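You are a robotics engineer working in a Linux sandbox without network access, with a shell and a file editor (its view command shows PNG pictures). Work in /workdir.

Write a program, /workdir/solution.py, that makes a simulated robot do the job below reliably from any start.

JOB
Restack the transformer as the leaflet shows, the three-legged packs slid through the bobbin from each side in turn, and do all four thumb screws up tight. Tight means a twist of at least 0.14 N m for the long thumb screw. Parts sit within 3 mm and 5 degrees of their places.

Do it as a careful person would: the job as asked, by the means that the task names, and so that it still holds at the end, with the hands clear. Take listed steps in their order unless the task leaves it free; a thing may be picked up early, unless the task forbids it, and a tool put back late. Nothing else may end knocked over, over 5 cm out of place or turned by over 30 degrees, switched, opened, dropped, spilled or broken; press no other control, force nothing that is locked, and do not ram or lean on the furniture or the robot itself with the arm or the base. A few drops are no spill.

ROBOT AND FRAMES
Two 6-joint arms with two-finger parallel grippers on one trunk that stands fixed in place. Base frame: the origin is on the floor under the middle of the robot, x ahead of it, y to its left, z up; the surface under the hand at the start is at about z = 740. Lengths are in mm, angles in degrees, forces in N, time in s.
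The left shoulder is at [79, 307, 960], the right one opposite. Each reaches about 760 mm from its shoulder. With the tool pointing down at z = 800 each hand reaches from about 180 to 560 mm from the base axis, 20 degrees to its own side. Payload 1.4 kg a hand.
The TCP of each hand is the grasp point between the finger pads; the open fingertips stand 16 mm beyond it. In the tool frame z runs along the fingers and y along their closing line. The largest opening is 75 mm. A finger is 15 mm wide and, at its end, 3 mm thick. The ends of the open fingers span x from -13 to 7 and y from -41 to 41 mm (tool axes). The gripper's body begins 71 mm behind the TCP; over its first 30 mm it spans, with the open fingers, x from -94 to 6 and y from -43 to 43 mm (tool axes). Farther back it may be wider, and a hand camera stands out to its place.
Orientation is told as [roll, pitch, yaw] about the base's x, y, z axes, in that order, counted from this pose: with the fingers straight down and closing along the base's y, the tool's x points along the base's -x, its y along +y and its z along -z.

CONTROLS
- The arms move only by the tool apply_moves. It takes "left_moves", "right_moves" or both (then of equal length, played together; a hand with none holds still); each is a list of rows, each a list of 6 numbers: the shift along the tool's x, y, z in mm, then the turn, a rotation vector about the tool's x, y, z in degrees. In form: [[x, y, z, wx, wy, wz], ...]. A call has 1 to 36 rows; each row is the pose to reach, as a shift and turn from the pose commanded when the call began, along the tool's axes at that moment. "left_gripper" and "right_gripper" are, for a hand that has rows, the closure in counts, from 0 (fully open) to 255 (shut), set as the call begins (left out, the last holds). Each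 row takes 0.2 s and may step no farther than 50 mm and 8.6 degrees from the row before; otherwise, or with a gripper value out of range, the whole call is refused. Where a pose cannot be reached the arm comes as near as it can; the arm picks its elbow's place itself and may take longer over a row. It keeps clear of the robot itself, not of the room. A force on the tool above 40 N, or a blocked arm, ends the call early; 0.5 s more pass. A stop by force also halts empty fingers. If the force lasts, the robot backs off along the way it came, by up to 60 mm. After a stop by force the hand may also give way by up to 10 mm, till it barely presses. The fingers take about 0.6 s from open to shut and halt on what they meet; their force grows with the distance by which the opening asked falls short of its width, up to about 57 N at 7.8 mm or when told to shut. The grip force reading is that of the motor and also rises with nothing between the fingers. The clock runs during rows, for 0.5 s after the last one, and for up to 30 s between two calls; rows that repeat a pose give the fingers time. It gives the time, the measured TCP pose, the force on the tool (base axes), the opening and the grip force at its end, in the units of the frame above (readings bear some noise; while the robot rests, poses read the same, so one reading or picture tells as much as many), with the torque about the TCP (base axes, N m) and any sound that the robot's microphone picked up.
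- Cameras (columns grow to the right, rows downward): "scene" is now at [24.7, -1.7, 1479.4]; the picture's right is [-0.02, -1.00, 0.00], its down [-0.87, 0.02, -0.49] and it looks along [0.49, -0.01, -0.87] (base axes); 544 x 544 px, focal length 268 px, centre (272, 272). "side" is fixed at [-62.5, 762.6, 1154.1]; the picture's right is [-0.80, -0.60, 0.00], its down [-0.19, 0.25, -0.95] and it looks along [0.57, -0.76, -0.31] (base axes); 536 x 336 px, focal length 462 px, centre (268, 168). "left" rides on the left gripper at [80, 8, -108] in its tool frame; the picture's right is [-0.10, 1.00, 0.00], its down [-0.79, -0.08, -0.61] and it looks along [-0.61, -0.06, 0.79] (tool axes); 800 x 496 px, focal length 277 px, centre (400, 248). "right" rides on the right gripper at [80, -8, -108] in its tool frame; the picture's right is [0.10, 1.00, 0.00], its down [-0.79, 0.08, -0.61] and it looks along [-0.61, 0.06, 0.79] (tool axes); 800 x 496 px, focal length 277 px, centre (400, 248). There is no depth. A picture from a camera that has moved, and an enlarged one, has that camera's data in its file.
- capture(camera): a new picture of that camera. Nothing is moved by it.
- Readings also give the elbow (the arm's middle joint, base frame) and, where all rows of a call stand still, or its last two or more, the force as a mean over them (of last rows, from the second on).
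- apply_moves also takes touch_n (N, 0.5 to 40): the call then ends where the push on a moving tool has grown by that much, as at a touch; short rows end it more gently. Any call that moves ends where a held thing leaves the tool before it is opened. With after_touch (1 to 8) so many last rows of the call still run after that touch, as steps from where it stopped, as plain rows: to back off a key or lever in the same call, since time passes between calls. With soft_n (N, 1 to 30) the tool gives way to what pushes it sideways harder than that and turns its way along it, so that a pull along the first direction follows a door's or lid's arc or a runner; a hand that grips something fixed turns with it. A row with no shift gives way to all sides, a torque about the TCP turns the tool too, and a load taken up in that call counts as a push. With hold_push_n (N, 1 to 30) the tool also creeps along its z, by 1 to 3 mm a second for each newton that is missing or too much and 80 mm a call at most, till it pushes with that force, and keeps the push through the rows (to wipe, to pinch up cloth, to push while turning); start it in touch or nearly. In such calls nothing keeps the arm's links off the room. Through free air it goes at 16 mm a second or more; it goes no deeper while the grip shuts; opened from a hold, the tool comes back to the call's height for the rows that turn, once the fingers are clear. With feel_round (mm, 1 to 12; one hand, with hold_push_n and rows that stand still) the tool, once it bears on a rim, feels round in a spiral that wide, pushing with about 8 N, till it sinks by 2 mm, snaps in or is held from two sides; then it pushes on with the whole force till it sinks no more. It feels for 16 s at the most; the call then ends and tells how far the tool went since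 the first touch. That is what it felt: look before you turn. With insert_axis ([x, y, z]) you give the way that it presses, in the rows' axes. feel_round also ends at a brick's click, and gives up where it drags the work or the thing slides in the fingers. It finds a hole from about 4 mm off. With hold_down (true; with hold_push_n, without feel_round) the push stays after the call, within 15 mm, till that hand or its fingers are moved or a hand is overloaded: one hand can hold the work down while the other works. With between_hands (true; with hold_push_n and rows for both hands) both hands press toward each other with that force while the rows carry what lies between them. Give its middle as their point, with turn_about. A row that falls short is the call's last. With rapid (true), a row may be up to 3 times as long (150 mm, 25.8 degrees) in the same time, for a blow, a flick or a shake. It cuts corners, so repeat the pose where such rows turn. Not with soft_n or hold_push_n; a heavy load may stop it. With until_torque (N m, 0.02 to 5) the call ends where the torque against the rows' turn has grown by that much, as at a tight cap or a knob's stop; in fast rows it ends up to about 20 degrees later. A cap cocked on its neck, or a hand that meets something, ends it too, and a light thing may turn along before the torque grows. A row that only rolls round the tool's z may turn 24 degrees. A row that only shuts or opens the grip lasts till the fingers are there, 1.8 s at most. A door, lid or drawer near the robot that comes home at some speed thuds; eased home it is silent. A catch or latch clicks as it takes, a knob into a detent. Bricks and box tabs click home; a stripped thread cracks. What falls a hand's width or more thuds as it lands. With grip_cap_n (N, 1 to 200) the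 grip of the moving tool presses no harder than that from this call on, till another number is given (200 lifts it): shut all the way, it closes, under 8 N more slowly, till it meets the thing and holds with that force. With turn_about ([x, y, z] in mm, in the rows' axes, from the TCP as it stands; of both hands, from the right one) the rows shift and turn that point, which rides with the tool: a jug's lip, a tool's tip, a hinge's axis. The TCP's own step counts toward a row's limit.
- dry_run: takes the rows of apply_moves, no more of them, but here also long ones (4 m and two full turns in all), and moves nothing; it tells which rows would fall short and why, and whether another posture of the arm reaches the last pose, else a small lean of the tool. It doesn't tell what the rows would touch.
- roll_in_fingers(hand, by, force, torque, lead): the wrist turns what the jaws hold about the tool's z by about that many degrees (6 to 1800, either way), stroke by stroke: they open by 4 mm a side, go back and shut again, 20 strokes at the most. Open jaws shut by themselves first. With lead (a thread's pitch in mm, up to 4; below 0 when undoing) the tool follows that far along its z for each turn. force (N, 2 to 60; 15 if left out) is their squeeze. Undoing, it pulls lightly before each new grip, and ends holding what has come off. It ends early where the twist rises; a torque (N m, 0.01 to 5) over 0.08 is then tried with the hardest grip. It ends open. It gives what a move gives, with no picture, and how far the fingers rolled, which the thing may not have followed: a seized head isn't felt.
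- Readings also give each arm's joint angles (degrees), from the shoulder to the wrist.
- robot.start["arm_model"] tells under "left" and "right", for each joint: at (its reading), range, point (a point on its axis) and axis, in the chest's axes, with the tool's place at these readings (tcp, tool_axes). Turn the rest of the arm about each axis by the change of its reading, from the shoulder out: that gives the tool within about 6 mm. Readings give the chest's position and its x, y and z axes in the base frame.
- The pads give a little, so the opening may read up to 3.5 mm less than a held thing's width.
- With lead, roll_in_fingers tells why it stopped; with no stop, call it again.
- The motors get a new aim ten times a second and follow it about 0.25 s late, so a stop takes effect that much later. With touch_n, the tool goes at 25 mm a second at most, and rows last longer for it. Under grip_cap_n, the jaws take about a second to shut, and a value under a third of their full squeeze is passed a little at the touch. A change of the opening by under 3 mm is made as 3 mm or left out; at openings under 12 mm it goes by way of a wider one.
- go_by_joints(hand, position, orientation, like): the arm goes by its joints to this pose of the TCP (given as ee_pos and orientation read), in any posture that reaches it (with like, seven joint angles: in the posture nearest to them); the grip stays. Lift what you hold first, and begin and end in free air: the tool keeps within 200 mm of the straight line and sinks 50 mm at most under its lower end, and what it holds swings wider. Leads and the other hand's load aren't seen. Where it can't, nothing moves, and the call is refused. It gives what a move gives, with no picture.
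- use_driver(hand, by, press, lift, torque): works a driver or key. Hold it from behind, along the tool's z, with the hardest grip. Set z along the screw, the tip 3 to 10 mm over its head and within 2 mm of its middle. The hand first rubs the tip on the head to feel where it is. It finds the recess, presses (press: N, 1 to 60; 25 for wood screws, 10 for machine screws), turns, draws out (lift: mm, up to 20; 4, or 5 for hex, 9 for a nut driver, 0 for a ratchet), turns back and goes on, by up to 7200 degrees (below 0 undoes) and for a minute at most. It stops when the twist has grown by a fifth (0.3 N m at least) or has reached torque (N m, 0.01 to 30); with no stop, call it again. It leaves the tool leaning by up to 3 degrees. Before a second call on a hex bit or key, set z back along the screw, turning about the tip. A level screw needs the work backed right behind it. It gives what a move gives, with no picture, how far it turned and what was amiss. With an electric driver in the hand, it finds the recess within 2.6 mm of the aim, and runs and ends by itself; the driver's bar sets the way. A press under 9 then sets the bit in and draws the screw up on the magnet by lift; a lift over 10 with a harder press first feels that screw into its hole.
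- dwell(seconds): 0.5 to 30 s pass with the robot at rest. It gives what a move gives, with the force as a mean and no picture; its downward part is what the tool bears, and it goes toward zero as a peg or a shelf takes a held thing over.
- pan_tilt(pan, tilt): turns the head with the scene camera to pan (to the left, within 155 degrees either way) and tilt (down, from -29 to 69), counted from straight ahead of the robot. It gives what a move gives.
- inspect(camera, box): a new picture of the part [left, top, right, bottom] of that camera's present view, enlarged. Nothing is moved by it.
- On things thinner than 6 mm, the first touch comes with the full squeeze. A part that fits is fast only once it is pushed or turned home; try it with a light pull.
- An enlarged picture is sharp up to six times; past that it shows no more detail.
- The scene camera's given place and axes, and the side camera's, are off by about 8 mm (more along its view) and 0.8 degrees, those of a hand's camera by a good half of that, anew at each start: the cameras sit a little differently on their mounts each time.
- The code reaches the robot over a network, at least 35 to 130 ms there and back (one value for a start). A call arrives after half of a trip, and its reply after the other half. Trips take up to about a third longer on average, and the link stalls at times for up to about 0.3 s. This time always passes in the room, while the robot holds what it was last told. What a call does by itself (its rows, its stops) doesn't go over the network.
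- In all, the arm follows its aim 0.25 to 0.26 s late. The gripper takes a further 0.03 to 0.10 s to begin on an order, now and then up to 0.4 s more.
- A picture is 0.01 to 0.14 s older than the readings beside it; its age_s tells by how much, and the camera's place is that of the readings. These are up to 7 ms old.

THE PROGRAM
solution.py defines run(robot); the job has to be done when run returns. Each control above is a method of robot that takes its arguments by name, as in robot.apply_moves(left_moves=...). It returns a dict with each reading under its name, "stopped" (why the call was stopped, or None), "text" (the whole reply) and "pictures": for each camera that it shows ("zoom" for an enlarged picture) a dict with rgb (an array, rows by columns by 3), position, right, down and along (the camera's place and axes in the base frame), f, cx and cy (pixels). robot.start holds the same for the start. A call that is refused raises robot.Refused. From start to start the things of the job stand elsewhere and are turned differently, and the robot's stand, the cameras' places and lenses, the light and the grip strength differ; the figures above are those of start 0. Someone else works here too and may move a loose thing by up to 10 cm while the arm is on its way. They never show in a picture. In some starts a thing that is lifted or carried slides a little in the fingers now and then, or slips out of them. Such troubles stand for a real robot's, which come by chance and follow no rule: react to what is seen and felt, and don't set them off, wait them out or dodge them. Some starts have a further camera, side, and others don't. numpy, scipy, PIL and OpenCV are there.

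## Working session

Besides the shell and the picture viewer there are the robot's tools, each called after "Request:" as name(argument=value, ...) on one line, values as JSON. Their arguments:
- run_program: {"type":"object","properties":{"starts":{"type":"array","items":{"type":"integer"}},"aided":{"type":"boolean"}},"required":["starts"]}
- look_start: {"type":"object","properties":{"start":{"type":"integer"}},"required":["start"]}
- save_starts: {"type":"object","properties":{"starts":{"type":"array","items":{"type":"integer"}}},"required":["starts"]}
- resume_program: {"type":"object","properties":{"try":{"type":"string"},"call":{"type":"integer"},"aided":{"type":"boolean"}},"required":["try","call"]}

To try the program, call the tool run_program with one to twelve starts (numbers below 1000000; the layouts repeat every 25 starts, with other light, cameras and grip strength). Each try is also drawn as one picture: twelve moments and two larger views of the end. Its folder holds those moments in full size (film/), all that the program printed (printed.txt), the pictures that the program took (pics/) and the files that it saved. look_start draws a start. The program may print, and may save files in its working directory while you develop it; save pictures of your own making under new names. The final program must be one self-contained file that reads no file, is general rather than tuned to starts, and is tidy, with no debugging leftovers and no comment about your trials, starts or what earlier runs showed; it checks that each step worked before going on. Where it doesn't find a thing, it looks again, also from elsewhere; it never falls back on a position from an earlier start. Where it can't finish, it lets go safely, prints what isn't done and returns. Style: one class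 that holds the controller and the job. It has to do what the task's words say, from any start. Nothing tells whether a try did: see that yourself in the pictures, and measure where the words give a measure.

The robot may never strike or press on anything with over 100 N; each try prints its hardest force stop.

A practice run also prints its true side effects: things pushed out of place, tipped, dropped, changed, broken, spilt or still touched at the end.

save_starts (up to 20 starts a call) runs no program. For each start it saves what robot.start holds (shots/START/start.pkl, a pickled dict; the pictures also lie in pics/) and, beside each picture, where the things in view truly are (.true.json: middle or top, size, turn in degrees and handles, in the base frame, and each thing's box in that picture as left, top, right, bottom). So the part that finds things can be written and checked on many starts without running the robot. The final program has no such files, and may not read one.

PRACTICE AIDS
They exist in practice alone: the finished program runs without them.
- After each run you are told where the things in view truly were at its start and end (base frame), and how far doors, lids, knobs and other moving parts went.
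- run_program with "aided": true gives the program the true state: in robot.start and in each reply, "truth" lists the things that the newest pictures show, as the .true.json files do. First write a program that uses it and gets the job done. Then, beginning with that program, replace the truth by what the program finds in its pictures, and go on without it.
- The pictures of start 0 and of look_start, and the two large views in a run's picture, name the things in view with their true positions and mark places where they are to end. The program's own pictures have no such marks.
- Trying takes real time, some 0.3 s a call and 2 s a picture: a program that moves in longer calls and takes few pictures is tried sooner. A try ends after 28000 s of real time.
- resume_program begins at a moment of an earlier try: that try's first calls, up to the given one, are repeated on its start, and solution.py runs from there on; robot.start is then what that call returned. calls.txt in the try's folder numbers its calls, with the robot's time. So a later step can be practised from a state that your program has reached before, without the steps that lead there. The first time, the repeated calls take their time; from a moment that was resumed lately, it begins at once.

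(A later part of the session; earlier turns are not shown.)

```bash
cd /workdir && sed -n 1,250p src/job2.py
```

```text
    # ------------------------------------------------------------ planning a grip
    def place_costs(self, hand, places, step):
        """The cost of each tool pose (step's poses by grips) for letting go; without end where the arm doesn't reach."""
        at_goal, at_entry = self.joints_for(hand, places), self.joints_for(hand, shifted(places, step["entry"] + [0, 0, 10]))
        costs = strain(at_goal) + step["costs"][:, None] - 0.7 * places[..., :3, 0] @ step["outward"]
        costs += 0.6 * (1 + places[..., 2, 2]) + np.abs(at_goal[..., 4] - 90) / 60
        if step["watched"]:
            costs += 9 * np.maximum(SIDE[hand] * places[..., 1, 2] + 0.55, 0) + 12 * np.maximum(np.abs(places[..., 2, 2]) - 0.35, 0)
        return np.where(np.minimum(reserve(at_goal), reserve(at_entry)) > 4, costs, np.inf)

    def plan(self, thing, T, step, hands=tuple(SIDE), near=None):
        """The cheapest way to take the part from T to one of the step's poses, or None."""
        x, y, _ = (inv(self.board) @ T)[:3, 3]
        cornered = thing["kind"] is SCREW and not step["watched"] and x > RACK[0] and RACK[2] - 35 < y < RACK[3] + 35
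        picks, widths, costs = grip_options(thing["kind"], T, cornered)
        goals, world, options = step["poses"], self.surroundings(without=thing), []
        if near is not None:
            costs = costs + [np.linalg.norm(twist(P, near)) / 25 for P in picks]
        for hand in hands if len(picks) and len(goals) else ():
            q = self.joints_for(hand, picks)
            able = np.flatnonzero(np.minimum(reserve(q), reserve(self.joints_for(hand, shifted(picks, 40 * way_out(picks)))) + 3) > (2 if cornered else 4))
            total = (costs + strain(q))[able] + self.place_costs(hand, goals[:, None] @ (inv(T) @ picks[able]), step) - SIDE[hand] * T[1, 3] / 800
            options += [(total[g, i], hand, able[i], g) for g, i in np.argwhere(np.isfinite(total))]

        @lru_cache(maxsize=None)
        def at_pick(hand, i):
            rooms = []
            for spare in (12, 6):
                opening = min(int(widths[i]) + spare, 75)
                room = min(self.room_at(hand, hand_bulk(opening), shifted(picks[i], d * way_out(picks[i])), world, 6) for d in (0, 14, 34))
                rooms.append((0.4 * (6 - room) + (12 - spare) / 6 if room > 1.2 else np.inf, opening))
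            return min(rooms)[0] + 1.5 * self.screened(hand, picks[i], thing["kind"], T), min(rooms)[1]

        best = None
        for cost, hand, i, g in sorted(options, key=lambda option: option[0]):
            if best and cost >= best["cost"] - 0.3:
                break
            cost += at_pick(hand, i)[0]
            if cost < (best["cost"] if best else np.inf):
                room = self.room_to_place(hand, goals[g] @ inv(T) @ picks[i], widths[i], step, world)
                if room > 1.0 and (not best or cost + 0.4 * (6 - room) < best["cost"]):
                    best = {"cost": cost + 0.4 * (6 - room), "hand": hand, "pick": picks[i], "opening": at_pick(hand, i)[1],
                            "width": widths[i], "goal": goals[g]}
        return best

    def screened(self, hand, pick, kind, T):
        """The share of a part at T that the rack or the work hides from the hand's camera over its grip."""
        eye = (shifted(pick, 30 * way_out(pick)) @ self.mount(hand))[:3, 3]
        return hidden(move(T, kind["points"][::4]), eye, self.fixed_solids()).mean()

    def room_to_place(self, hand, T, width, step, world):
        """The hand's clearance as it lets go at T; none if it hides from the scene camera what that has to watch."""
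        if step["watched"]:
            shank = step["poses"][0, :3, 3] - [(0, 0, depth) for depth in (40, 30, 20, 10)]
            if hidden(shank, self.scene_pose[:3, 3], self.arm_solids(hand, shifted(T, step["entry"]))).any():
                return 0.0
        room = self.room_at(hand, hand_bulk(min(int(width) + 7, 75)), T, world, 6)
        for opening, pose_ in ((int(width), T), (int(width), shifted(T, step["entry"])), (min(int(width) + 7, 75), shifted(T, 20 * way_out(T)))):
            if room > 0:
                room = min(room, self.room_at(hand, hand_bulk(opening), pose_, world, 6))
        return room

    def goal_for(self, step):
        """The step's cheapest pose for the part as it is held, or None."""
        hand, world = self.held["hand"], self.surroundings()
        places = step["poses"] @ inv(self.held["grip"])
        costs = self.place_costs(hand, places[:, None], step)[:, 0]
        for g in np.argsort(costs)[:np.isfinite(costs).sum()]:
            if self.room_to_place(hand, places[g], self.held["width"], step, world) > 0.5:
                return step["poses"][g]
        return None

    def free_spots(self, thing):
        """Clear places on the board within easy reach, one for each hand."""
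        taken = bulk([(self.work, ORIGIN), (RACK_SHAPE, self.board)] + self.rails + self.items(thing))["points"][:, :2]
        spots = move(self.board, [(x, y, 0) for x in range(-125, 106, 15) for y in range(-345, 346, 15)])[:, :2]
        room = np.array([np.linalg.norm(taken - spot, axis=1).min() for spot in spots])
        middles = [move(inv(self.foot_pose()), [380, 60 * SIDE[hand], TABLE_HEIGHT])[:2] for hand in SIDE]
        return [spots[np.argmin(np.linalg.norm(spots - middle, axis=1) + 12 * np.maximum(58 - room, 0))] for middle in middles]

    def step_aside(self, thing, rests, then=None):
        """A move that lays the part on the board; each pose is priced by the move that is to follow from there."""
        kind, poses, costs = thing["kind"], [], []
        for spot in self.free_spots(thing):
            for R in [turn("z", yaw) @ rest for rest in rests for yaw in range(0, kind["period"], 30)]:
                T = laid_down(kind, R, spot, self.board)
                plan = self.plan(thing, T, then) if then else {"cost": 0.0}
                if plan:
                    poses += [T @ twin for twin in twins_of(kind)]
                    costs += [plan["cost"]] * len(twins_of(kind))
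        return {"kind": kind, "poses": np.array(poses), "costs": np.array(costs), "entry": np.array([0, 0, 14.0]), "outward": np.zeros(3), "watched": False}

    def choose(self, step):
        """The part to take next, its move and the plan for that: the step itself, or else a move aside that makes the step easy."""
        kind = step["kind"]
        if not self.loose(kind):
            self.search_for(kind)
        options, aside = [], step
        for rests in (None, kind["rests"][:1], kind["rests"]):
            if rests:
                aside = self.step_aside(self.loose(kind)[0], rests, aside)
            plans = [(t, aside, self.plan(t, t["T"], aside)) for t in self.loose(kind)]
            options += [(plan["cost"] + (move_ is not step) + t.get("failures", 0), t, move_, plan) for t, move_, plan in plans if plan]
            log('  options', [round(o[0], 1) for o in options])  #D
            if options and (rests or min(option[0] for option in options) < 6):
                return min(options, key=lambda option: option[0])[1:]
        for thing in self.loose(kind):
            hand = self.nearer_hand(thing["T"][:3, 3])
            if not (self.view_from_above(hand, move(thing["T"], kind["points"][::4])) and self.look_at(hand, thing, 12)):
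                self.look_for(hand, thing)
        raise RuntimeError("no hand can take a %s" % kind["name"])

    def nearer_hand(self, point):
        return "left" if move(self.foot_pose(), point)[1] > 0 else "right"

    def loose(self, kind):
        return [t for t in self.things if t["kind"] is kind and not t["placed"]]

    def placed(self, kind):
        return [t for t in self.things if t["kind"] is kind and t["placed"]]

    def search_for(self, kind):
        """Looks for a missing part, with the scene camera and then with the hands' cameras."""
        self.survey()
        for spot in [(150, -220), (110, 0), (0, 0), (120, 220), (0, -380), (0, 380), (-130, -150), (-130, 150), (0, -200), (0, 200)]:
            if self.loose(kind):
                return
            points = move(self.board, [(spot[0] + x, spot[1] + y, BOARD_Z + 2) for x in (-20, 0, 20) for y in (-60, 0, 60)])
            hand = self.nearer_hand(points[4])
            if self.view_from_above(hand, points):
                self.notice(self.picture(hand, points, 70), 10, [kind])
        if not self.loose(kind):
            raise RuntimeError("a %s is nowhere to be seen" % kind["name"])

    # ------------------------------------------------------------ taking a part
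    def look_at(self, hand, thing, radius):
        """Measures a lying part, and its neighbours, with the hand's camera; tells whether it is there, or hidden as it should be."""
        kind = thing["kind"]
        view = self.picture(hand, move(thing["T"], kind["points"]), 12 + 2 * radius)
        screened = self.in_view(thing, view) < 0.3
        if radius > 5 or screened:
            fit = refine(joined([(self.work, ORIGIN), (FIXTURE, self.board)]), ORIGIN, [dict(view, cover=view["cover"] + self.part_solids(), cache={})],
                         (2.5, 2.5, 2.5, 0.15, 0.15, 0.15), None, (4, 3, 2, 1.2, 0.8))
            log('  fixture', round(fit["match"], 2), fit["count"], twist(fit["T"], ORIGIN))  #D
            if fit["match"] > 0.42:
                self.anchor(hand, view, fit["T"])
        if screened:
            keep(self, view, 'screened')  #D
            return True
        fit = self.refit(thing, view, radius, (4, 4, 3, 6, 6, 8))
        log('  look', kind["name"], round(fit["score"], 2), fit["count"], twist(fit.get("T", thing["T"]), thing["T"]))  #D
        if fit["score"] < (LIKELY if radius > 5 else LIKELY - 0.08):
            keep(self, view, 'lost')  #D
            return False
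        height = height_over_floor(kind, fit["T"], self.board)
        height -= RAIL_HEIGHT if kind["rails"] and height > RAIL_HEIGHT / 2 else 0
        height = height if height < 5 else 0.0
        self.anchor(hand, view, lifted(ORIGIN, height))
        thing["T"] = right_way_up(kind, lifted(fit["T"], -height))
        for other in self.things if radius > 5 else ():
            if other is not thing and not other["placed"] and self.in_view(other, view) > 0.6:
                fit = self.refit(other, view, 6)
                if fit["score"] > SURE:
                    other["T"] = right_way_up(other["kind"], fit["T"])
        keep(self, view, 'look')  #D
        return True

    def view_from_above(self, hand, points):
        """Brings the hand's camera to where it sees the points from above; tells whether there is such a place."""
        T = self.viewpoint(hand, points, lambda direction, q: strain(q) + 3 * direction[2], (190, 240), self.fixed_solids(), 30, (50, 65, 80, 90))
        if T is not None:
            self.park(OTHER[hand])
            self.travel(hand, T, 25)
        return T is not None

    def pick(self, thing, step, plan):
        """Takes the part, looking again on the way down; gives the plan as carried out, or None."""
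        hand, kind = plan["hand"], thing["kind"]
        self.park(OTHER[hand])
        if self.screened(hand, plan["pick"], kind, thing["T"]) > 0.4 and self.view_from_above(hand, move(thing["T"], kind["points"][::4])):
            if not self.look_at(hand, thing, 12):
                return self.look_for(hand, thing)
            plan = self.plan(thing, thing["T"], step, (hand,), plan["pick"])
            if plan is None:
                return None
        self.travel(hand, shifted(plan["pick"], 42 * way_out(plan["pick"])))
        self.jaws(hand, plan["opening"])
        for height, radius in ((42, 12), (16, 4)):
            if radius < 5:
                self.approach(hand, shifted(plan["pick"], height * way_out(plan["pick"])), 8 * way_out(plan["pick"]), 2.5, tries=2)
            if not self.look_at(hand, thing, radius):
                self.withdraw(hand)
                return self.look_for(hand, thing)
            earlier, plan = plan, self.plan(thing, thing["T"], step, (hand,), plan["pick"])
            if plan is None or np.linalg.norm(twist(plan["pick"], earlier["pick"])) > (25 if radius > 5 else 12):
                return self.withdraw(hand)
            if plan["opening"] != earlier["opening"]:
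                self.jaws(hand, plan["opening"])
        if not self.grasp(hand, thing, plan["pick"], plan["width"], plan["opening"]):
            return None
        self.glide(hand, shifted(plan["pick"], 35 * way_out(plan["pick"])), step=8)
        self.measure_grip(self.picture(hand, move(self.pose_of(thing), kind["points"]), 12))
        return plan

    def grasp(self, hand, thing, T, width, opening):
        """Brings the open fingers to T and shuts them on the part; tells whether they hold it."""
        self.approach(hand, T, 7 * way_out(T), (1.3, 1.3, 0.8), FINGER_MARKS[:2] * [1, 0.4, 1])
        log('  at pick', twist(self.tool_pose(hand), T))  #D
        grip = inv(T) @ thing["T"]
        grip[[0, 2], 3] = (inv(self.tool_pose(hand)) @ thing["T"])[[0, 2], 3]
        if thing["kind"] is SCREW and width == HEAD_HEIGHT:
            grip[:3, :3] = from_rotvec(np.degrees(np.cross(grip[:3, 2], [0, np.sign(grip[1, 2]), 0]))) @ grip[:3, :3]
        self.jaws(hand, 0, 7, grip_cap_n=thing["kind"]["force"])
        log('  gripped', self.opening(hand), self.reply[hand + "_grip_force"])  #D
        if not self.has_width(hand, width):
            self.jaws(hand, opening, 3)
            self.withdraw(hand)
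            return False
        thing.update(hand=hand, grip=grip, width=width, match=0.0, placed=False)
        self.held = thing
        return True

    def has_width(self, hand, width):
        return max(width - 4, 0.25) < self.opening(hand) < width + 2.5

    def withdraw(self, hand, height=35):
        self.resume_step(hand)
        T = self.tool_pose(hand)
        self.glide(hand, shifted(T, height * way_out(T)), step=10)

    def look_for(self, hand, thing):
        """Forgets a part that is not where it was, and looks round for it."""
        self.things = [t for t in self.things if t is not thing]
        self.ghosts.append(thing["T"][:3, 3])
        self.notice(self.picture(hand, thing["T"][None, :3, 3], 130), 8, [thing["kind"]])

    def measure_grip(self, view):
        """Fits the held part in the view, also if it has slid in the fingers."""
        thing, kind = self.held, self.held["kind"]
        hand, T = thing["hand"], self.pose_of(thing)
        P = self.tool_pose(hand)
        views = [crop(view, T[:3, 3], 90, self.known_solids(thing))]
        axes = np.kron(np.eye(2), P[:3, :3].T)
        loose = axes.T @ np.diag(1 / np.array([4, 1, 4, 2, kind["pivot"], 2]) ** 2) @ axes
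        fit = refine(kind, T, views, 16 * loose, None, (1.0, 0.6, 0.4, 0.3))
        if fit["match"] < 0.9 * thing["match"] or not thing["match"]:
            pivots = [P @ grip for grip in pivoted(thing["grip"], 18 if kind["pivot"] > 2 else 0)]
            need = evidence(fit) + (0.06 if thing["match"] else -0.02) * fit["count"]
            for start in [T] + search(kind, pivots, views[0], 9):
```

```bash
cd /workdir && sed -n 250,500p src/job2.py
```

```text
            for start in [T] + search(kind, pivots, views[0], 9):
                wide = refine(kind, start, views, loose, None, (2.5, 1.6, 1.0, 0.6, 0.4, 0.3))
                if evidence(wide) > need:
                    fit = polish(kind, wide, views, loose, T)
                    need = evidence(fit)
        log('  grip', round(fit["match"], 2), fit["count"], twist(inv(P) @ fit["T"], thing["grip"]))  #D
        if fit["match"] > 0.4:
            thing["grip"], thing["match"] = inv(P) @ fit["T"], fit["match"]

    # ------------------------------------------------------------ putting a part in its place
    def sight_work(self, hand, radius):
        """A picture of the work, by which the hand's pose is corrected."""
        points = np.vstack([FOOT["points"]] + [move(self.pose_of(t), t["kind"]["points"]) for t in self.things if t["placed"] or t is self.held])
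        view = self.picture(hand, points, 2 + radius)
        fit = self.fit_foot(view, radius)
        if not trusted(dict(fit, match=fit["match"] - 0.08)):
            fit = max(fit, self.fit_foot(view, 14), key=lambda item: item["match"])
        log('  work', hand, round(fit["match"], 2), fit.get("count"), twist(fit["T"], ORIGIN))  #D
        if fit["match"] > 0.3 and np.linalg.norm(fit["T"][:3, 3]) > 1.2:
            self.anchor(hand, view, fit["T"])
            fit = self.fit_foot(view, 4)
            log('   again', round(fit["match"], 2), fit.get("count"), twist(fit["T"], ORIGIN))  #D
        if not trusted(fit):
            keep(self, view, 'nofoot')  #D
            raise RuntimeError("the foot doesn't show in the %s hand's picture" % hand)
        self.anchor(hand, view, fit["T"])
        return view

    def sight_load(self, radius):
        """Measures where the held part is over the work; a screw is seen by the other hand, since its head hides it from above."""
        thing, hand = self.held, self.held["hand"]
        if thing["kind"] is SCREW:
            views = self.two_views(OTHER[hand])
            pivots = [self.tool_pose(hand) @ T for T in pivoted(thing["grip"], 18 if radius > 5 else 6)]
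            T = self.fit_screw(thing, views, pivots, radius + 4)
            if T is None:
                raise RuntimeError("the screw doesn't show in the fingers")
            log('  grip', twist(inv(self.tool_pose(hand)) @ T, thing["grip"]))  #D
            thing["grip"] = inv(self.tool_pose(hand)) @ T
        else:
            views = [self.sight_work(hand, radius)]
            self.measure_grip(views[0])
        for view in views:  #D
            keep(self, view, 'work')  #D
        return views

    def measure_placed(self, thing, views, radius=2.0):
        """Measures where a part lies on its level in the stack; tells whether it shows there."""
        kind, T = thing["kind"], thing["T"]
        views = [crop(view, T[:3, 3], 80, self.known_solids(thing)) for view in views]
        starts = [shifted(T, (x, y, 0)) for x, y in ((0, 0), (1.2, 0), (-1.2, 0), (0, 1.5), (0, -1.5))] + search(kind, [T], views[0], radius, True, 0.3)
        fits = [refine(kind, start, views, (radius, radius, 0.01, 0.01, 0.01, 1.5 * radius), T, (1, 0.6, 0.4, 0.3)) for start in starts]
        fit = max(fits, key=evidence)
        log('  placed', kind["name"], round(fit["match"], 2), fit["count"], twist(fit["T"], thing["goal"])[[0, 1, 5]])  #D
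        if fit["match"] > 0.35:
            thing["T"] = fit["T"]
        return fit["match"] > 0.35

    def is_at(self, goal, tolerance):
        """Whether the held part rests within the tolerance of a pose."""
        thing = self.held
        miss = self.miss(thing["hand"], goal @ inv(thing["grip"]), move(thing["grip"], thing["kind"]["marks"]))
        log('  at', twist(self.pose_of(thing), goal), miss, truths(self.pose_of(thing)[:3, 3], 4))  #D
        return bool((miss < tolerance).all())

    def bring(self, goal, run_up, tolerance, tries=4):
        """Brings the held part to a pose by the readings."""
        thing = self.held
        return self.approach(thing["hand"], goal @ inv(thing["grip"]), run_up, tolerance, move(thing["grip"], thing["kind"]["marks"]), tries)

    def steer(self, goal, run_up, tolerance, rounds=4):
        """Brings the held part to a pose, checked by pictures; tells whether it rests there."""
        for _ in range(rounds):
            self.bring(goal, run_up, tolerance)
            self.sight_load(3)
            if self.is_at(goal, tolerance):
                return True
        return False

    def carry(self, *goals, **options):
        self.glide(self.held["hand"], *[goal @ inv(self.held["grip"]) for goal in goals], **options)

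    def side_step(self, outward):
        """A run-up from above and from one side, by which the play in the first joint of the holding arm is taken up."""
        across = turn("z", self.joints(self.held["hand"])[0])[:, 1]
        return 5 * np.copysign(1, across @ outward) * across + [0, 0, 3]

    def seat_bobbin(self, goal, entry):
        """Lowers the bobbin into the frame; from the frame's rim it is lifted and aimed anew."""
        for _ in range(6):
            self.steer(shifted(goal, entry), self.side_step((1, 0, 0)), (0.55, 0.55, 1.2), 3)
            self.carry(lifted(goal, 6), step=2.5)
            if self.pose_of(self.held)[2, 3] < goal[2, 3] + 8:
                self.carry(lifted(goal, 0.8), step=2.5)
                self.sight_load(3)
                if self.is_at(goal, 2.5):
                    return
        raise RuntimeError("the bobbin doesn't go into the frame")

    def enter_bobbin(self, goal, outward):
        """Feeds the first millimetres of a three-legged pack into the bobbin, swaying till its legs pass the flange."""
        self.steer(shifted(goal, 35 * outward), 5 * outward + [0, 0, 0.5], (0.9, 1.6, 0.75), 3)
        sways = ((32.4, 0), (31.7, 1.4), (31, -1.4), (30.3, 1.4), (29.6, -1.4), (29, 0), (28, 0))
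        self.carry(*[shifted(goal, depth * outward + [x, 0, 0]) for depth, x in sways], step=1.5)
        self.sight_load(3)
        return self.is_at(shifted(goal, 28 * outward), (1.8, 2.2, 1.6))

    def slide_in(self, goal, outward):
        """Slides a three-legged pack through the bobbin, clear of the layer below, in short moves."""
        hand, level = self.held["hand"], lifted(goal, 1.2)
        if not any(self.enter_bobbin(level, outward) for _ in range(5)):
            raise RuntimeError("a three-legged pack doesn't enter the bobbin")
        for depth in (20, 12, 4):
            station = shifted(level, depth * outward)
            self.carry(station, step=2.5)
            if not self.is_at(station, (2.5, 3.5, 2.5)):
                raise RuntimeError("a three-legged pack sticks in the bobbin")
            self.learn(hand, station @ inv(self.held["grip"]))
        self.sight_load(3)
        if not self.steer(lifted(goal, 0.9), 3.5 * outward, (0.7, 0.8, 1.0), 2) and not self.is_at(goal, (1.5, 2.5, 2.5)):
            raise RuntimeError("a three-legged pack doesn't go all the way in")

    def lay_on_stack(self, goal, outward):
        """Brings a straight pack or a bracket over its place and up to the bobbin's flange; sets it right if it is then seen askew."""
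        thing, hand, near = self.held, self.held["hand"], shifted(goal, 0.6 * outward + [0, 0, 1.0])
        run_up, tolerance = 3 * outward + [0, 0, 2.5], (0.55, 1.0, 0.9)
        self.steer(near, run_up, tolerance, 3)
        for _ in range(5):
            if not self.is_at(near, (1.2, 2.0, 1.6)):
                raise RuntimeError("a %s doesn't come to its place" % thing["kind"]["name"])
            self.carry(shifted(goal, -1.2 * outward + [0, 0, 0.8]), step=0.7)
            if not self.measure_placed(thing, self.leave(goal), 4):
                break
            if (np.abs(twist(thing["T"], goal)[[0, 1, 5]]) < (1.1, 2.2, 2.5)).all():
                return
            self.grasp(hand, thing, thing["T"] @ inv(thing["grip"]), thing["width"], thing["width"] + 8)
            if not self.held:
                break
            self.bring(near, run_up, tolerance)
            self.sight_work(hand, 3)
            self.bring(near, run_up, tolerance)
        thing["placed"] = False
        raise RuntimeError("a %s doesn't lie in its place" % thing["kind"]["name"])

    def let_go(self):
        thing = self.held
        thing["T"] = self.pose_of(thing)
        self.held, self.retreat = None, None
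        self.jaws(thing["hand"], thing["width"] + 8, 3)
        self.withdraw(thing["hand"], 25)

    def leave(self, goal):
        """Lets the part go in its place; gives a view of it from above that."""
        thing = self.held
        self.let_go()
        thing.update(placed=True, goal=goal, T=pose(turn("z", rotvec(thing["T"] @ inv(goal))[2]) @ goal[:3, :3], (*thing["T"][:2, 3], goal[2, 3])))
        view = self.sight_work(thing["hand"], 4)
        keep(self, view, 'left')  #D
        log('  TRUTH', truths(goal[:3, 3], 16))  #D
        return [view]

    def place(self, step, goal):
        """Puts the held part in its place."""
        thing, hand, outward = self.held, self.held["hand"], step["outward"]
        entry = shifted(goal, step["entry"])
        self.travel(hand, shifted(entry, 5 * outward + [0, 0, 18]) @ inv(thing["grip"]), 12)
        self.sight_load(8)
        self.steer(shifted(entry, 3 * outward + [0, 0, 3]), 4 * outward + [0, 0, 3], 2.0, 1)
        self.retreat = shifted(entry, 4 * outward) @ inv(thing["grip"])
        if thing["kind"] is BOBBIN:
            self.seat_bobbin(goal, step["entry"])
            self.measure_placed(thing, self.leave(goal))
        elif thing["kind"] is E_PACK:
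            self.slide_in(goal, outward)
            self.measure_placed(thing, self.leave(goal))
        else:
            self.lay_on_stack(goal, outward)

    def lay_down(self, aside):
        """Lays the held part on the board, at one of the move's poses."""
        thing, hand, goal = self.held, self.held["hand"], self.goal_for(aside)
        if goal is None:
            raise RuntimeError("there is no place to lay a %s down" % thing["kind"]["name"])
        self.travel(hand, lifted(goal, 22) @ inv(thing["grip"]), 12)
        view = self.picture(hand, np.vstack([FOOT["points"], move(self.pose_of(thing), thing["kind"]["points"])]), 10)
        fit = self.fit_foot(view, 8)
        if fit["match"] > 0.5:
            self.anchor(hand, view, fit["T"])
        self.measure_grip(view)
        self.bring(lifted(goal, 8), (0, 0, 6), 1.5, 2)
        self.carry(lifted(goal, 0.5), step=2.5)
        self.let_go()

    def back_off(self):
        """Finds out whether the part is still held, and takes the hands back from the work."""
        thing = self.held
        if thing:
            hand = thing["hand"]
            self.resume_step(hand)
            self.jaws(hand, 0, 2)
            if not self.has_width(hand, thing["width"]):
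                self.things, self.held = [t for t in self.things if t is not thing], None
                self.jaws(hand, thing["width"] + 8, 3)
            elif self.retreat is not None:
                self.glide(hand, self.retreat, step=3)
        self.retreat = None
        for hand in SIDE:
            if self.tool_pose(hand)[2, 3] < 110:
                if not self.holds(hand) and self.reply[hand + "_grip_force"] > 3:
                    self.resume_step(hand)
                    self.jaws(hand, self.opening(hand) + 14, 3)
                self.withdraw(hand, 25)

    def put_away(self):
        """Lays what is held on the board."""
        thing = self.held
        if thing:
            thing["match"] = 0.0
            self.measure_grip(self.picture(thing["hand"], move(self.pose_of(thing), thing["kind"]["points"]), 15))
            self.lay_down(self.step_aside(thing, thing["kind"]["rests"]))

    def recover(self):
        self.back_off()
        self.put_away()
        if self.rails:
            self.survey()

    def do_step(self, step):
        """Takes a part of the step's kind and puts it in its place, or first lays it where it is easier to take."""
        thing, move_, plan = self.choose(step)
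        log('STEP' if move_ is step else 'ASIDE', step["kind"]["name"], plan["hand"], round(plan["cost"], 1), twist(thing["T"], ORIGIN), self.joints_for(plan["hand"], plan["pick"]).round(), self.joints_for(plan["hand"], plan["goal"] @ inv(thing["T"]) @ plan["pick"]).round())  #D
        plan = self.pick(thing, move_, plan)
        if plan is None:
            thing["failures"] = thing.get("failures", 0) + 1
        elif move_ is not step:
            self.lay_down(move_)
        elif step["kind"] is SCREW:
            self.put_screw(plan["goal"])
        else:
            self.place(step, plan["goal"])
```

```bash
cd /workdir && cat src/job3.py
```

```text
    # ------------------------------------------------------------ squaring the stack
    def square_stack(self):
        """Presses the packs from both sides till their faces are flush with the frame's."""
        options = []
        for hand in SIDE:
            world = self.surroundings()
            for pitch in range(-48, 1, 8):
                R = tool(0, pitch)[:3, :3]
                T = pose(R, [0, 0, -4 - ((FINGERTIP - PAD) @ R.T)[:, 2].min()] - R @ PAD)
                q = self.joints_for(hand, np.array([T, lifted(T, 55)]))
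                if reserve(q).min() > 4 and self.room_at(hand, hand_bulk(70), T, world, 6) > 2:
                    options.append((strain(q).sum() + abs(pitch) / 40, hand, T))
        _, hand, T = min(options, key=lambda option: option[0])
        log('SQUARE', hand, self.joints_for(hand, T).round(), twist(T, ORIGIN))  #D
        self.park(OTHER[hand])
        self.travel(hand, lifted(T, 55))
        self.jaws(hand, 70)
        self.sight_work(hand, 8)
        self.approach(hand, lifted(T, 40), (0, 0, 6), 1.5, tries=2)
        self.sight_work(hand, 3)
        self.approach(hand, T, (0, 0, 6), 0.7, tries=3)
        width = self.jaws(hand, 0, 8, grip_cap_n=25)
        log('  squeezed', width, self.reply[hand + "_grip_force"], truths([0, 0, 16], 36))  #D
        self.jaws(hand, 70, 3)
        self.glide(hand, lifted(T, 55), step=10)
        self.things, self.work = [t for t in self.things if not t["kind"]["rails"]], STACK
        view = self.sight_work(hand, 5)
        self.measure_placed(next(t for t in self.things if t["kind"] is BOBBIN), [view])

    # ------------------------------------------------------------ putting the screws in
    def post_watcher(self, hand, hole):
        """Sets the hand's camera where it sees over the hole, across the scene camera's line of sight."""
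        other = OTHER[hand]
        points = np.array([(*hole[:2], z) for z in range(37, 100, 6)] + [(x, y, PLATE_Z + 1) for x in (-47, 47) for y in (-67, 67)])
        blockers = self.known_solids(self.held) + self.arm_solids(other, self.tool_pose(other)) + self.arm_solids(other, lifted(self.tool_pose(other), -25))
        ahead = unit((hole - self.scene_pose[:3, 3])[:2])

        def cost(direction, q):
            return strain(q) + 1 / (1.02 - (unit(direction[:2]) @ ahead) ** 2) + 10 * (direction[2] + 0.62) ** 2

        T = self.viewpoint(hand, points, cost, (190, 240, 310), blockers, 35, (22, 30, 38, 48))
        if T is None:
            raise RuntimeError("the %s hand's camera can't get a view of the stack" % hand)
        log('  post', hand, (T @ self.mount(hand))[:3, 3].round(), self.joints_for(hand, T).round())  #D
        self.travel(hand, T, 25)

    def two_views(self, hand):
        """The work as the hand's camera and the scene camera see it."""
        view = self.picture("scene", np.array([(0, 0, 30.0)]))
        fit = self.fit_foot_on_board(view, [ORIGIN], 8)
        log('  scene', round(fit["match"], 2), fit["count"], twist(fit["T"], ORIGIN))  #D
        view["T"] = inv(fit["T"]) @ view["T"]
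        return [self.sight_work(hand, 8), view]

    def fit_screw(self, thing, views, guesses, radius):
        """The screw's pose near the guesses, as the views show it, or None."""
        middle = guesses[len(guesses) // 2]
        views = [crop(view, move(middle, (0, 0, -25)), 55 + radius, self.known_solids(thing)) for view in views]
        starts = [middle] + [T for first, second in (views, views[::-1]) for start in search(SCREW, guesses, first, radius, keep=3)
                             for T in search(SCREW, [start], second, radius, keep=1)]
        spread = (radius, radius, radius, 6, 6, 0.1)
        fit = max((refine(SCREW, T, views, spread, middle, (2.5, 1.6, 1.0, 0.6, 0.4, 0.3)) for T in starts), key=evidence)
        fit = polish(SCREW, fit, views, spread, middle)
        log('  screw', round(fit["match"], 2), fit["count"], move(fit["T"], (0, 0, -60)), rotvec(fit["T"] @ inv(pose(turn("z", bearing(fit["T"][:3, 0])))))[:2], 'centre', move(fit["T"], (0, 0, -27)), truths(move(fit["T"], (0, 0, -27)), 14))  #D
        return fit["T"] if fit["match"] > 0.45 and fit["count"] > 40 else None

    def bracket_hole(self, goal, views):
        """How far from the screw's goal the bracket's hole is seen; a bracket that is gone counts as loose again."""
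        (bracket,), screws = ([t for t in self.placed(kind) if t["goal"][1, 3] * goal[1, 3] > 0] for kind in (BRACKET, SCREW))
        if not (self.measure_placed(bracket, views, 3) or screws or self.measure_placed(bracket, self.two_views(OTHER[self.held["hand"]]), 6)):
            bracket["placed"] = False
            raise RuntimeError("a bracket doesn't lie in its place")
        holes = move(bracket["T"], [(x, 0, 0) for x in (HOLE_X, -HOLE_X)]) - goal[:3, 3]
        return min(holes * [1, 1, 0], key=np.linalg.norm)

    def toward_arm(self, inward, across=0.0):
        """A level shift toward the holding arm's shoulder, and across that."""
        return turn("z", self.joints(self.held["hand"])[0]) @ [-inward, across, 0]

    def hover(self, goal):
        """Brings the held screw to rest just over the bracket's hole, a little short of it, since the arm slides outward where it presses."""
        tolerance = (0.8, 0.8, 1.8)
        for _ in range(7):
            hole = self.bracket_hole(goal, self.sight_load(8))
            aim = shifted(goal, hole * max(0.5, 1 - 1 / (np.linalg.norm(hole) + 0.1)) + self.toward_arm(0.7) + [0, 0, 22.5])
            self.retreat = lifted(aim, 8) @ inv(self.held["grip"])
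            if self.is_at(aim, tolerance):
                return True
            near = self.is_at(aim, (5, 5, 14))
            self.bring(aim if near else lifted(aim, 8), self.side_step((goal[0, 3], 0, 0)), tolerance if near else 2.5)
        return False

    def lower_screw(self, goal):
        """Lowers the screw in short moves, swaying where it sticks; tells whether it got deep enough to drop by itself."""
        def height():
            return self.pose_of(self.held)[2, 3] - goal[2, 3]

        start, sways = self.pose_of(self.held), [(0.7, 0), (2.2, 0), (1.5, 1.4), (1.5, -1.4), (0, 0)]
        self.carry(lifted(start, 16.3 - height()), step=1.5)
        self.is_at(lifted(start, 16.3 - start[2, 3] + goal[2, 3]), 1)  #D
        while sways and height() > 4:
            before = height()
            self.carry(shifted(goal, self.toward_arm(*sways[0]) + [0, 0, before - 3.8]), step=1.3)
            log('  lower', sways[0], round(before, 1), round(height(), 1), move(self.pose_of(self.held), (0, 0, -60)))  #D
            if height() > before - 1.6:
                if height() < 9:
                    break
                sways.pop(0)
                self.sight_load(3)
        return height() < 10

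    def put_screw(self, goal):
        """Lowers the held screw into its hole and lets it drop; from the hole's rim it is lifted and aimed anew."""
        thing, hand = self.held, self.held["hand"]
        self.travel(hand, lifted(goal, 46) @ inv(thing["grip"]), 12)
        self.post_watcher(OTHER[hand], goal[:3, 3])
        for _ in range(5):
            if self.hover(goal) and self.lower_screw(goal):
                break
            self.carry(lifted(self.pose_of(thing), goal[2, 3] + 25 - self.pose_of(thing)[2, 3]), step=3)
        else:
            raise RuntimeError("a screw doesn't go into its hole")
        self.bracket_hole(goal, self.two_views(OTHER[hand]))
        self.let_go()
        views = self.two_views(OTHER[hand])
        T = self.fit_screw(thing, views, [pose(None, (*goal[:2, 3], z)) for z in (60, 68, 76)], 8)
        for view in views:  #D
            keep(self, view, 'left')  #D
        if T is None or np.linalg.norm(move(T, (0, 0, STACK_Z - T[2, 3]))[:2] - goal[:2, 3]) > 3:
            raise RuntimeError("a screw doesn't stand in its hole")
        thing.update(placed=True, goal=goal, T=pose(None, (*goal[:2, 3], T[2, 3])), tightened=0)

    # ------------------------------------------------------------ doing up the screws
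    def head_grip(self, head, yaw, pitch):
        """The tool's pose with the pads on a standing screw's head."""
        R = tool(yaw, pitch)[:3, :3]
        return pose(R, head + [0, 0, -3 - ((FINGERTIP - PAD) @ R.T)[:, 2].min()] - R @ PAD)

    def plan_strokes(self, thing, above):
        """The hand, its lean and the headings between which it can turn the screw, and go the same way above it."""
        world, best = self.surroundings(without=thing), None
        head, yaws = np.r_[thing["goal"][:2, 3], SEATED_Z], np.arange(170, -171, -5.0)
        for hand in SIDE:
            for pitch in (-15, -24, -33, -42):
                poses = np.array([self.head_grip(head, yaw, pitch) for yaw in yaws])
                able = np.minimum(reserve(self.joints_for(hand, poses)), reserve(self.joints_for(hand, lifted(poses, above - SEATED_Z)))) > 7
                run = []
                for yaw, T, ok in zip(yaws, poses, able):
                    run = run + [yaw] if ok and self.room_at(hand, hand_bulk(OPEN_ON_HEAD), T, world, 4) > 2 else []
                    merit = min(len(run), 40) * 5 + 1.5 * pitch
                    if len(run) > 6 and (best is None or merit > best[0]):
                        best = merit, hand, pitch, run
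        if best is None:
            raise RuntimeError("no hand can turn a screw")
        return best[1], best[2], best[3][0], best[3][-1]

    def set_course(self, thing):
        """Goes through a stroke above the screw, noting at a few headings where the hand truly is; ends with the fingers round the head."""
        above = max(t["T"][2, 3] for t in self.placed(SCREW)) + 15
        hand, pitch, start, end = self.plan_strokes(thing, above + 6)
        yaws = np.linspace(end, start, 2 + int((start - end) / 70))
        course = {"hand": hand, "pitch": pitch, "axis": thing["goal"][:2, 3], "start": start, "end": end, "yaws": yaws, "fixes": []}
        log('COURSE', hand, pitch, start, end, course["axis"])  #D
        self.park(OTHER[hand])
        self.travel(hand, self.head_grip(np.r_[course["axis"], above + 6], end, pitch), 12)
        self.jaws(hand, OPEN_ON_HEAD, grip_cap_n=200)
        self.sight_work(hand, 8)
        for earlier, yaw in zip(np.r_[end, yaws], yaws):
            self.circle(course, above, earlier, yaw)
            self.sight_head(hand, thing)
            course["fixes"].append(twist(self.fix[hand], ORIGIN))
        self.approach(hand, self.head_grip(np.r_[course["axis"], thing["T"][2, 3]], start, pitch), (0, 0, 8), 1.5, tries=3)
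        return course

    def course_joints(self, course, height, yaw):
        """The joints for a grip on the head at that height and heading; the hand's correction becomes the one seen there."""
        if course["fixes"]:
            yaws = course["yaws"][:len(course["fixes"])]
            self.fix[course["hand"]] = twisted(ORIGIN, np.array([np.interp(yaw, yaws, column) for column in np.transpose(course["fixes"])]))
        return self.joints_for(course["hand"], self.head_grip(np.r_[course["axis"], height], yaw, course["pitch"]))

    def circle(self, course, height, start, end, sink=0.0, **options):
        """Turns the hand about the screw's axis, easing in and out; the wrist, which follows more slowly than the arm, is led ahead."""
        hand, n = course["hand"], int(abs(end - start) / 11) + 2
        done = np.cumsum(np.r_[0, 0.5, np.ones(n - 2), 0.5]) / (n - 1)
        arm, wrist = (np.array([self.course_joints(course, height - sink * share, start + share * (end - start))
                                for share in np.interp(np.arange(1, n + 2) - lag, np.arange(n + 1), done)]) for lag in (0.45, 0.0))
        if not self.follow(hand, np.c_[arm[:, :3], wrist[:, 3:]], rapid=True, **options):
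            raise RuntimeError("the %s arm was stopped: %s" % (hand, self.reply["stopped"]))
        tell(self, course, height - sink, end, 'circle')  #D
        if np.linalg.norm(move(self.tool_pose(hand), PAD)[:2] - course["axis"]) > 8:
            raise RuntimeError("the %s hand doesn't keep to a screw's axis" % hand)

    def sight_head(self, hand, thing):
        """Measures, with the hand's camera, how high a screw stands in its hole."""
        view = self.sight_work(hand, 5)
        axis = thing["goal"][:2, 3]
        views = [crop(view, np.r_[axis, 55], 45, self.known_solids(thing))]
        fits = [refine(SCREW, pose(None, (*axis, z)), views, (0.6, 0.6, 4, 0.7, 0.7, 0.1), None, (1.6, 1.0, 0.6, 0.4, 0.3))
                for z in np.arange(SEATED_Z, max(thing["T"][2, 3], DROPPED_Z) + 4, 1.5)]
        fit = max(fits, key=evidence)
        log('  head', round(fit["match"], 2), fit["count"], fit["T"][:3, 3], truths(np.r_[axis, 30], 14))  #D
        keep(self, view, 'head')  #D
        if fit["match"] < 0.35:
            raise RuntimeError("a screw's head doesn't show in its place")
        thing["T"] = pose(None, (*axis, fit["T"][2, 3]))
        return fit["T"][2, 3]

    def run_down(self, course, thing):
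        """Turns the screw with a light grip till its collar is on the bracket; one that doesn't sink is gripped harder and pushed."""
        hand, start, end = course["hand"], course["start"], course["end"]
        height, gain, stalls = thing["T"][2, 3], THREAD * (start - end) / 360, 0
        while height > SEATED_Z + (1.0 if stalls else 0.3):
            if stalls > 4:
                raise RuntimeError("a screw doesn't go down")
            push = min(6.0, height - SEATED_Z) if stalls or height > DROPPED_Z + 1.5 else 0.0
            strokes = 2 if push else min(int((height - SEATED_Z) / gain) + 1, int(1.2 / gain) + 1)
            for level in height - gain * np.arange(strokes):
                self.circle(course, level, start, end, gain + push, **closure(hand, HEAD_WIDTH - (6 if push else 2.5)))
                if push:
                    self.jaws(hand, OPEN_ON_HEAD, 2)
                self.circle(course, level - gain, end, start, **closure(hand, OPEN_ON_HEAD))
            fix, before, height = self.fix[hand], height, self.sight_head(hand, thing)
            stalls = stalls + 1 if before - height < 0.35 * strokes * gain else 0
            if np.linalg.norm((twist(self.fix[hand], fix))[:2]) > 4:
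                raise RuntimeError("the foot has shifted")

    def twist_felt(self, course):
        """The torque on the hand about the screw's axis, the joints' friction included."""
        hand = course["hand"]
        lever = self.tool_pose(hand)[:2, 3] - course["axis"]
        force = self.reply[hand + "_wrist_force"]
        return self.reply[hand + "_torque"][2] + (lever[0] * force[1] - lever[1] * force[0]) / 1000

    def tighten(self, course, thing):
        """Turns the screw on in short steps, with the hardest grip, till the aimed twist has been felt twice."""
        hand, start, height = course["hand"], course["start"], thing["T"][2, 3]
        steps = [(yaw, yaw - 11) for yaw in np.arange(start, course["end"] + 10, -11)]
        idle = []
        for yaw, onward in steps[:5]:
            self.circle(course, height, yaw, onward)
            idle.append(self.twist_felt(course))
        felt = 0
        for _ in range(int(540 / (11 * len(steps))) + 1):
            self.circle(course, height, onward, start)
            self.jaws(hand, 0, 4)
            if not self.has_width(hand, HEAD_WIDTH):
                raise RuntimeError("the fingers miss a screw's head")
            for yaw, onward in steps:
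                self.circle(course, height, yaw, onward)
                felt += self.twist_felt(course) - np.mean(idle) > AIMED_TWIST
                if felt == 2:
                    break
            log('  TWIST', np.round(idle, 2), round(self.twist_felt(course), 2), felt)  #D
            self.jaws(hand, OPEN_ON_HEAD, 3)
            if felt == 2:
                return
        raise RuntimeError("a screw doesn't get tight")

    def do_up(self, thing):
        """Runs a screw down and tightens it."""
        course = self.set_course(thing)
        self.run_down(course, thing)
        self.tighten(course, thing)
        if self.sight_head(course["hand"], thing) > SEATED_Z + 1.2:
            raise RuntimeError("a screw is stiff before its collar is down")
        self.withdraw(course["hand"], 22)
        thing["tightened"] += 1

    # ------------------------------------------------------------ the job
    def next_step(self):
        """The leaflet's first step that isn't done; the packs of a squared stack are no longer listed one by one."""
        for step in leaflet_steps():
            if not (self.work is STACK and step["kind"]["rails"]):
                if not any(np.allclose(t["goal"][:3, 3], step["poses"][0, :3, 3]) for t in self.placed(step["kind"])):
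                    return step
        return None

    def progress(self):
        packs = E_PACK["count"] + I_PACK["count"] + 1 if self.work is STACK else 0
        return self.ready + packs + sum(t["placed"] + t.get("tightened", 0) for t in self.things)

    def advance(self):
        """Does the next piece of the work; tells whether there was one. Each screw is tightened once more when all are tight."""
        step = self.next_step()
        if not self.ready:
            self.set_up()
        elif step is None:
            screw = min(self.placed(SCREW), key=lambda t: (t["tightened"], t.get("tries", 0), -t["T"][2, 3]))
            if screw["tightened"] == 2:
                return False
            screw["tries"] = screw.get("tries", 0) + 1
            self.do_up(screw)
        elif step["kind"] is BRACKET and self.work is not STACK:
            self.square_stack()
        else:
            self.do_step(step)
        return True

    def left_to_do(self):
        step = self.next_step()
        if step is None:
            return "%d thumb screws are not known to be tight" % sum(not t["tightened"] for t in self.placed(SCREW))
        return "the next %s and all that follows it are not in place" % step["kind"]["name"]

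    def stand_clear(self):
        """Lets go of what is still held, as low as it can, and takes both hands out of the way."""
        for act in (self.back_off, self.put_away, lambda: self.park("left"), lambda: self.park("right")):
            try:
                act()
            except self.mishaps as mishap:
                print("While standing clear:", mishap)

    def do_job(self):
        """Works through the leaflet; after a mishap it looks round and takes up the first thing that isn't done."""
        trouble, best, idle = None, 0, 0
        while idle < 12:
            try:
                if trouble:
                    self.recover()
                trouble = None
                if not self.advance():
                    break
            except self.mishaps as mishap:
                log('TROUBLE', mishap, truths(), '' if isinstance(mishap, RuntimeError) else traceback.format_exc())  #D
                trouble = str(mishap)
            if self.progress() > best:  #D
                checkpoint(self, 'p%d' % self.progress())  #D
            best, idle = max(best, self.progress()), 0 if self.progress() > best else idle + 1
        else:
            print("Not done: %s (%s)." % (self.left_to_do(), trouble or "no grip on it worked"))
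        self.stand_clear()
```

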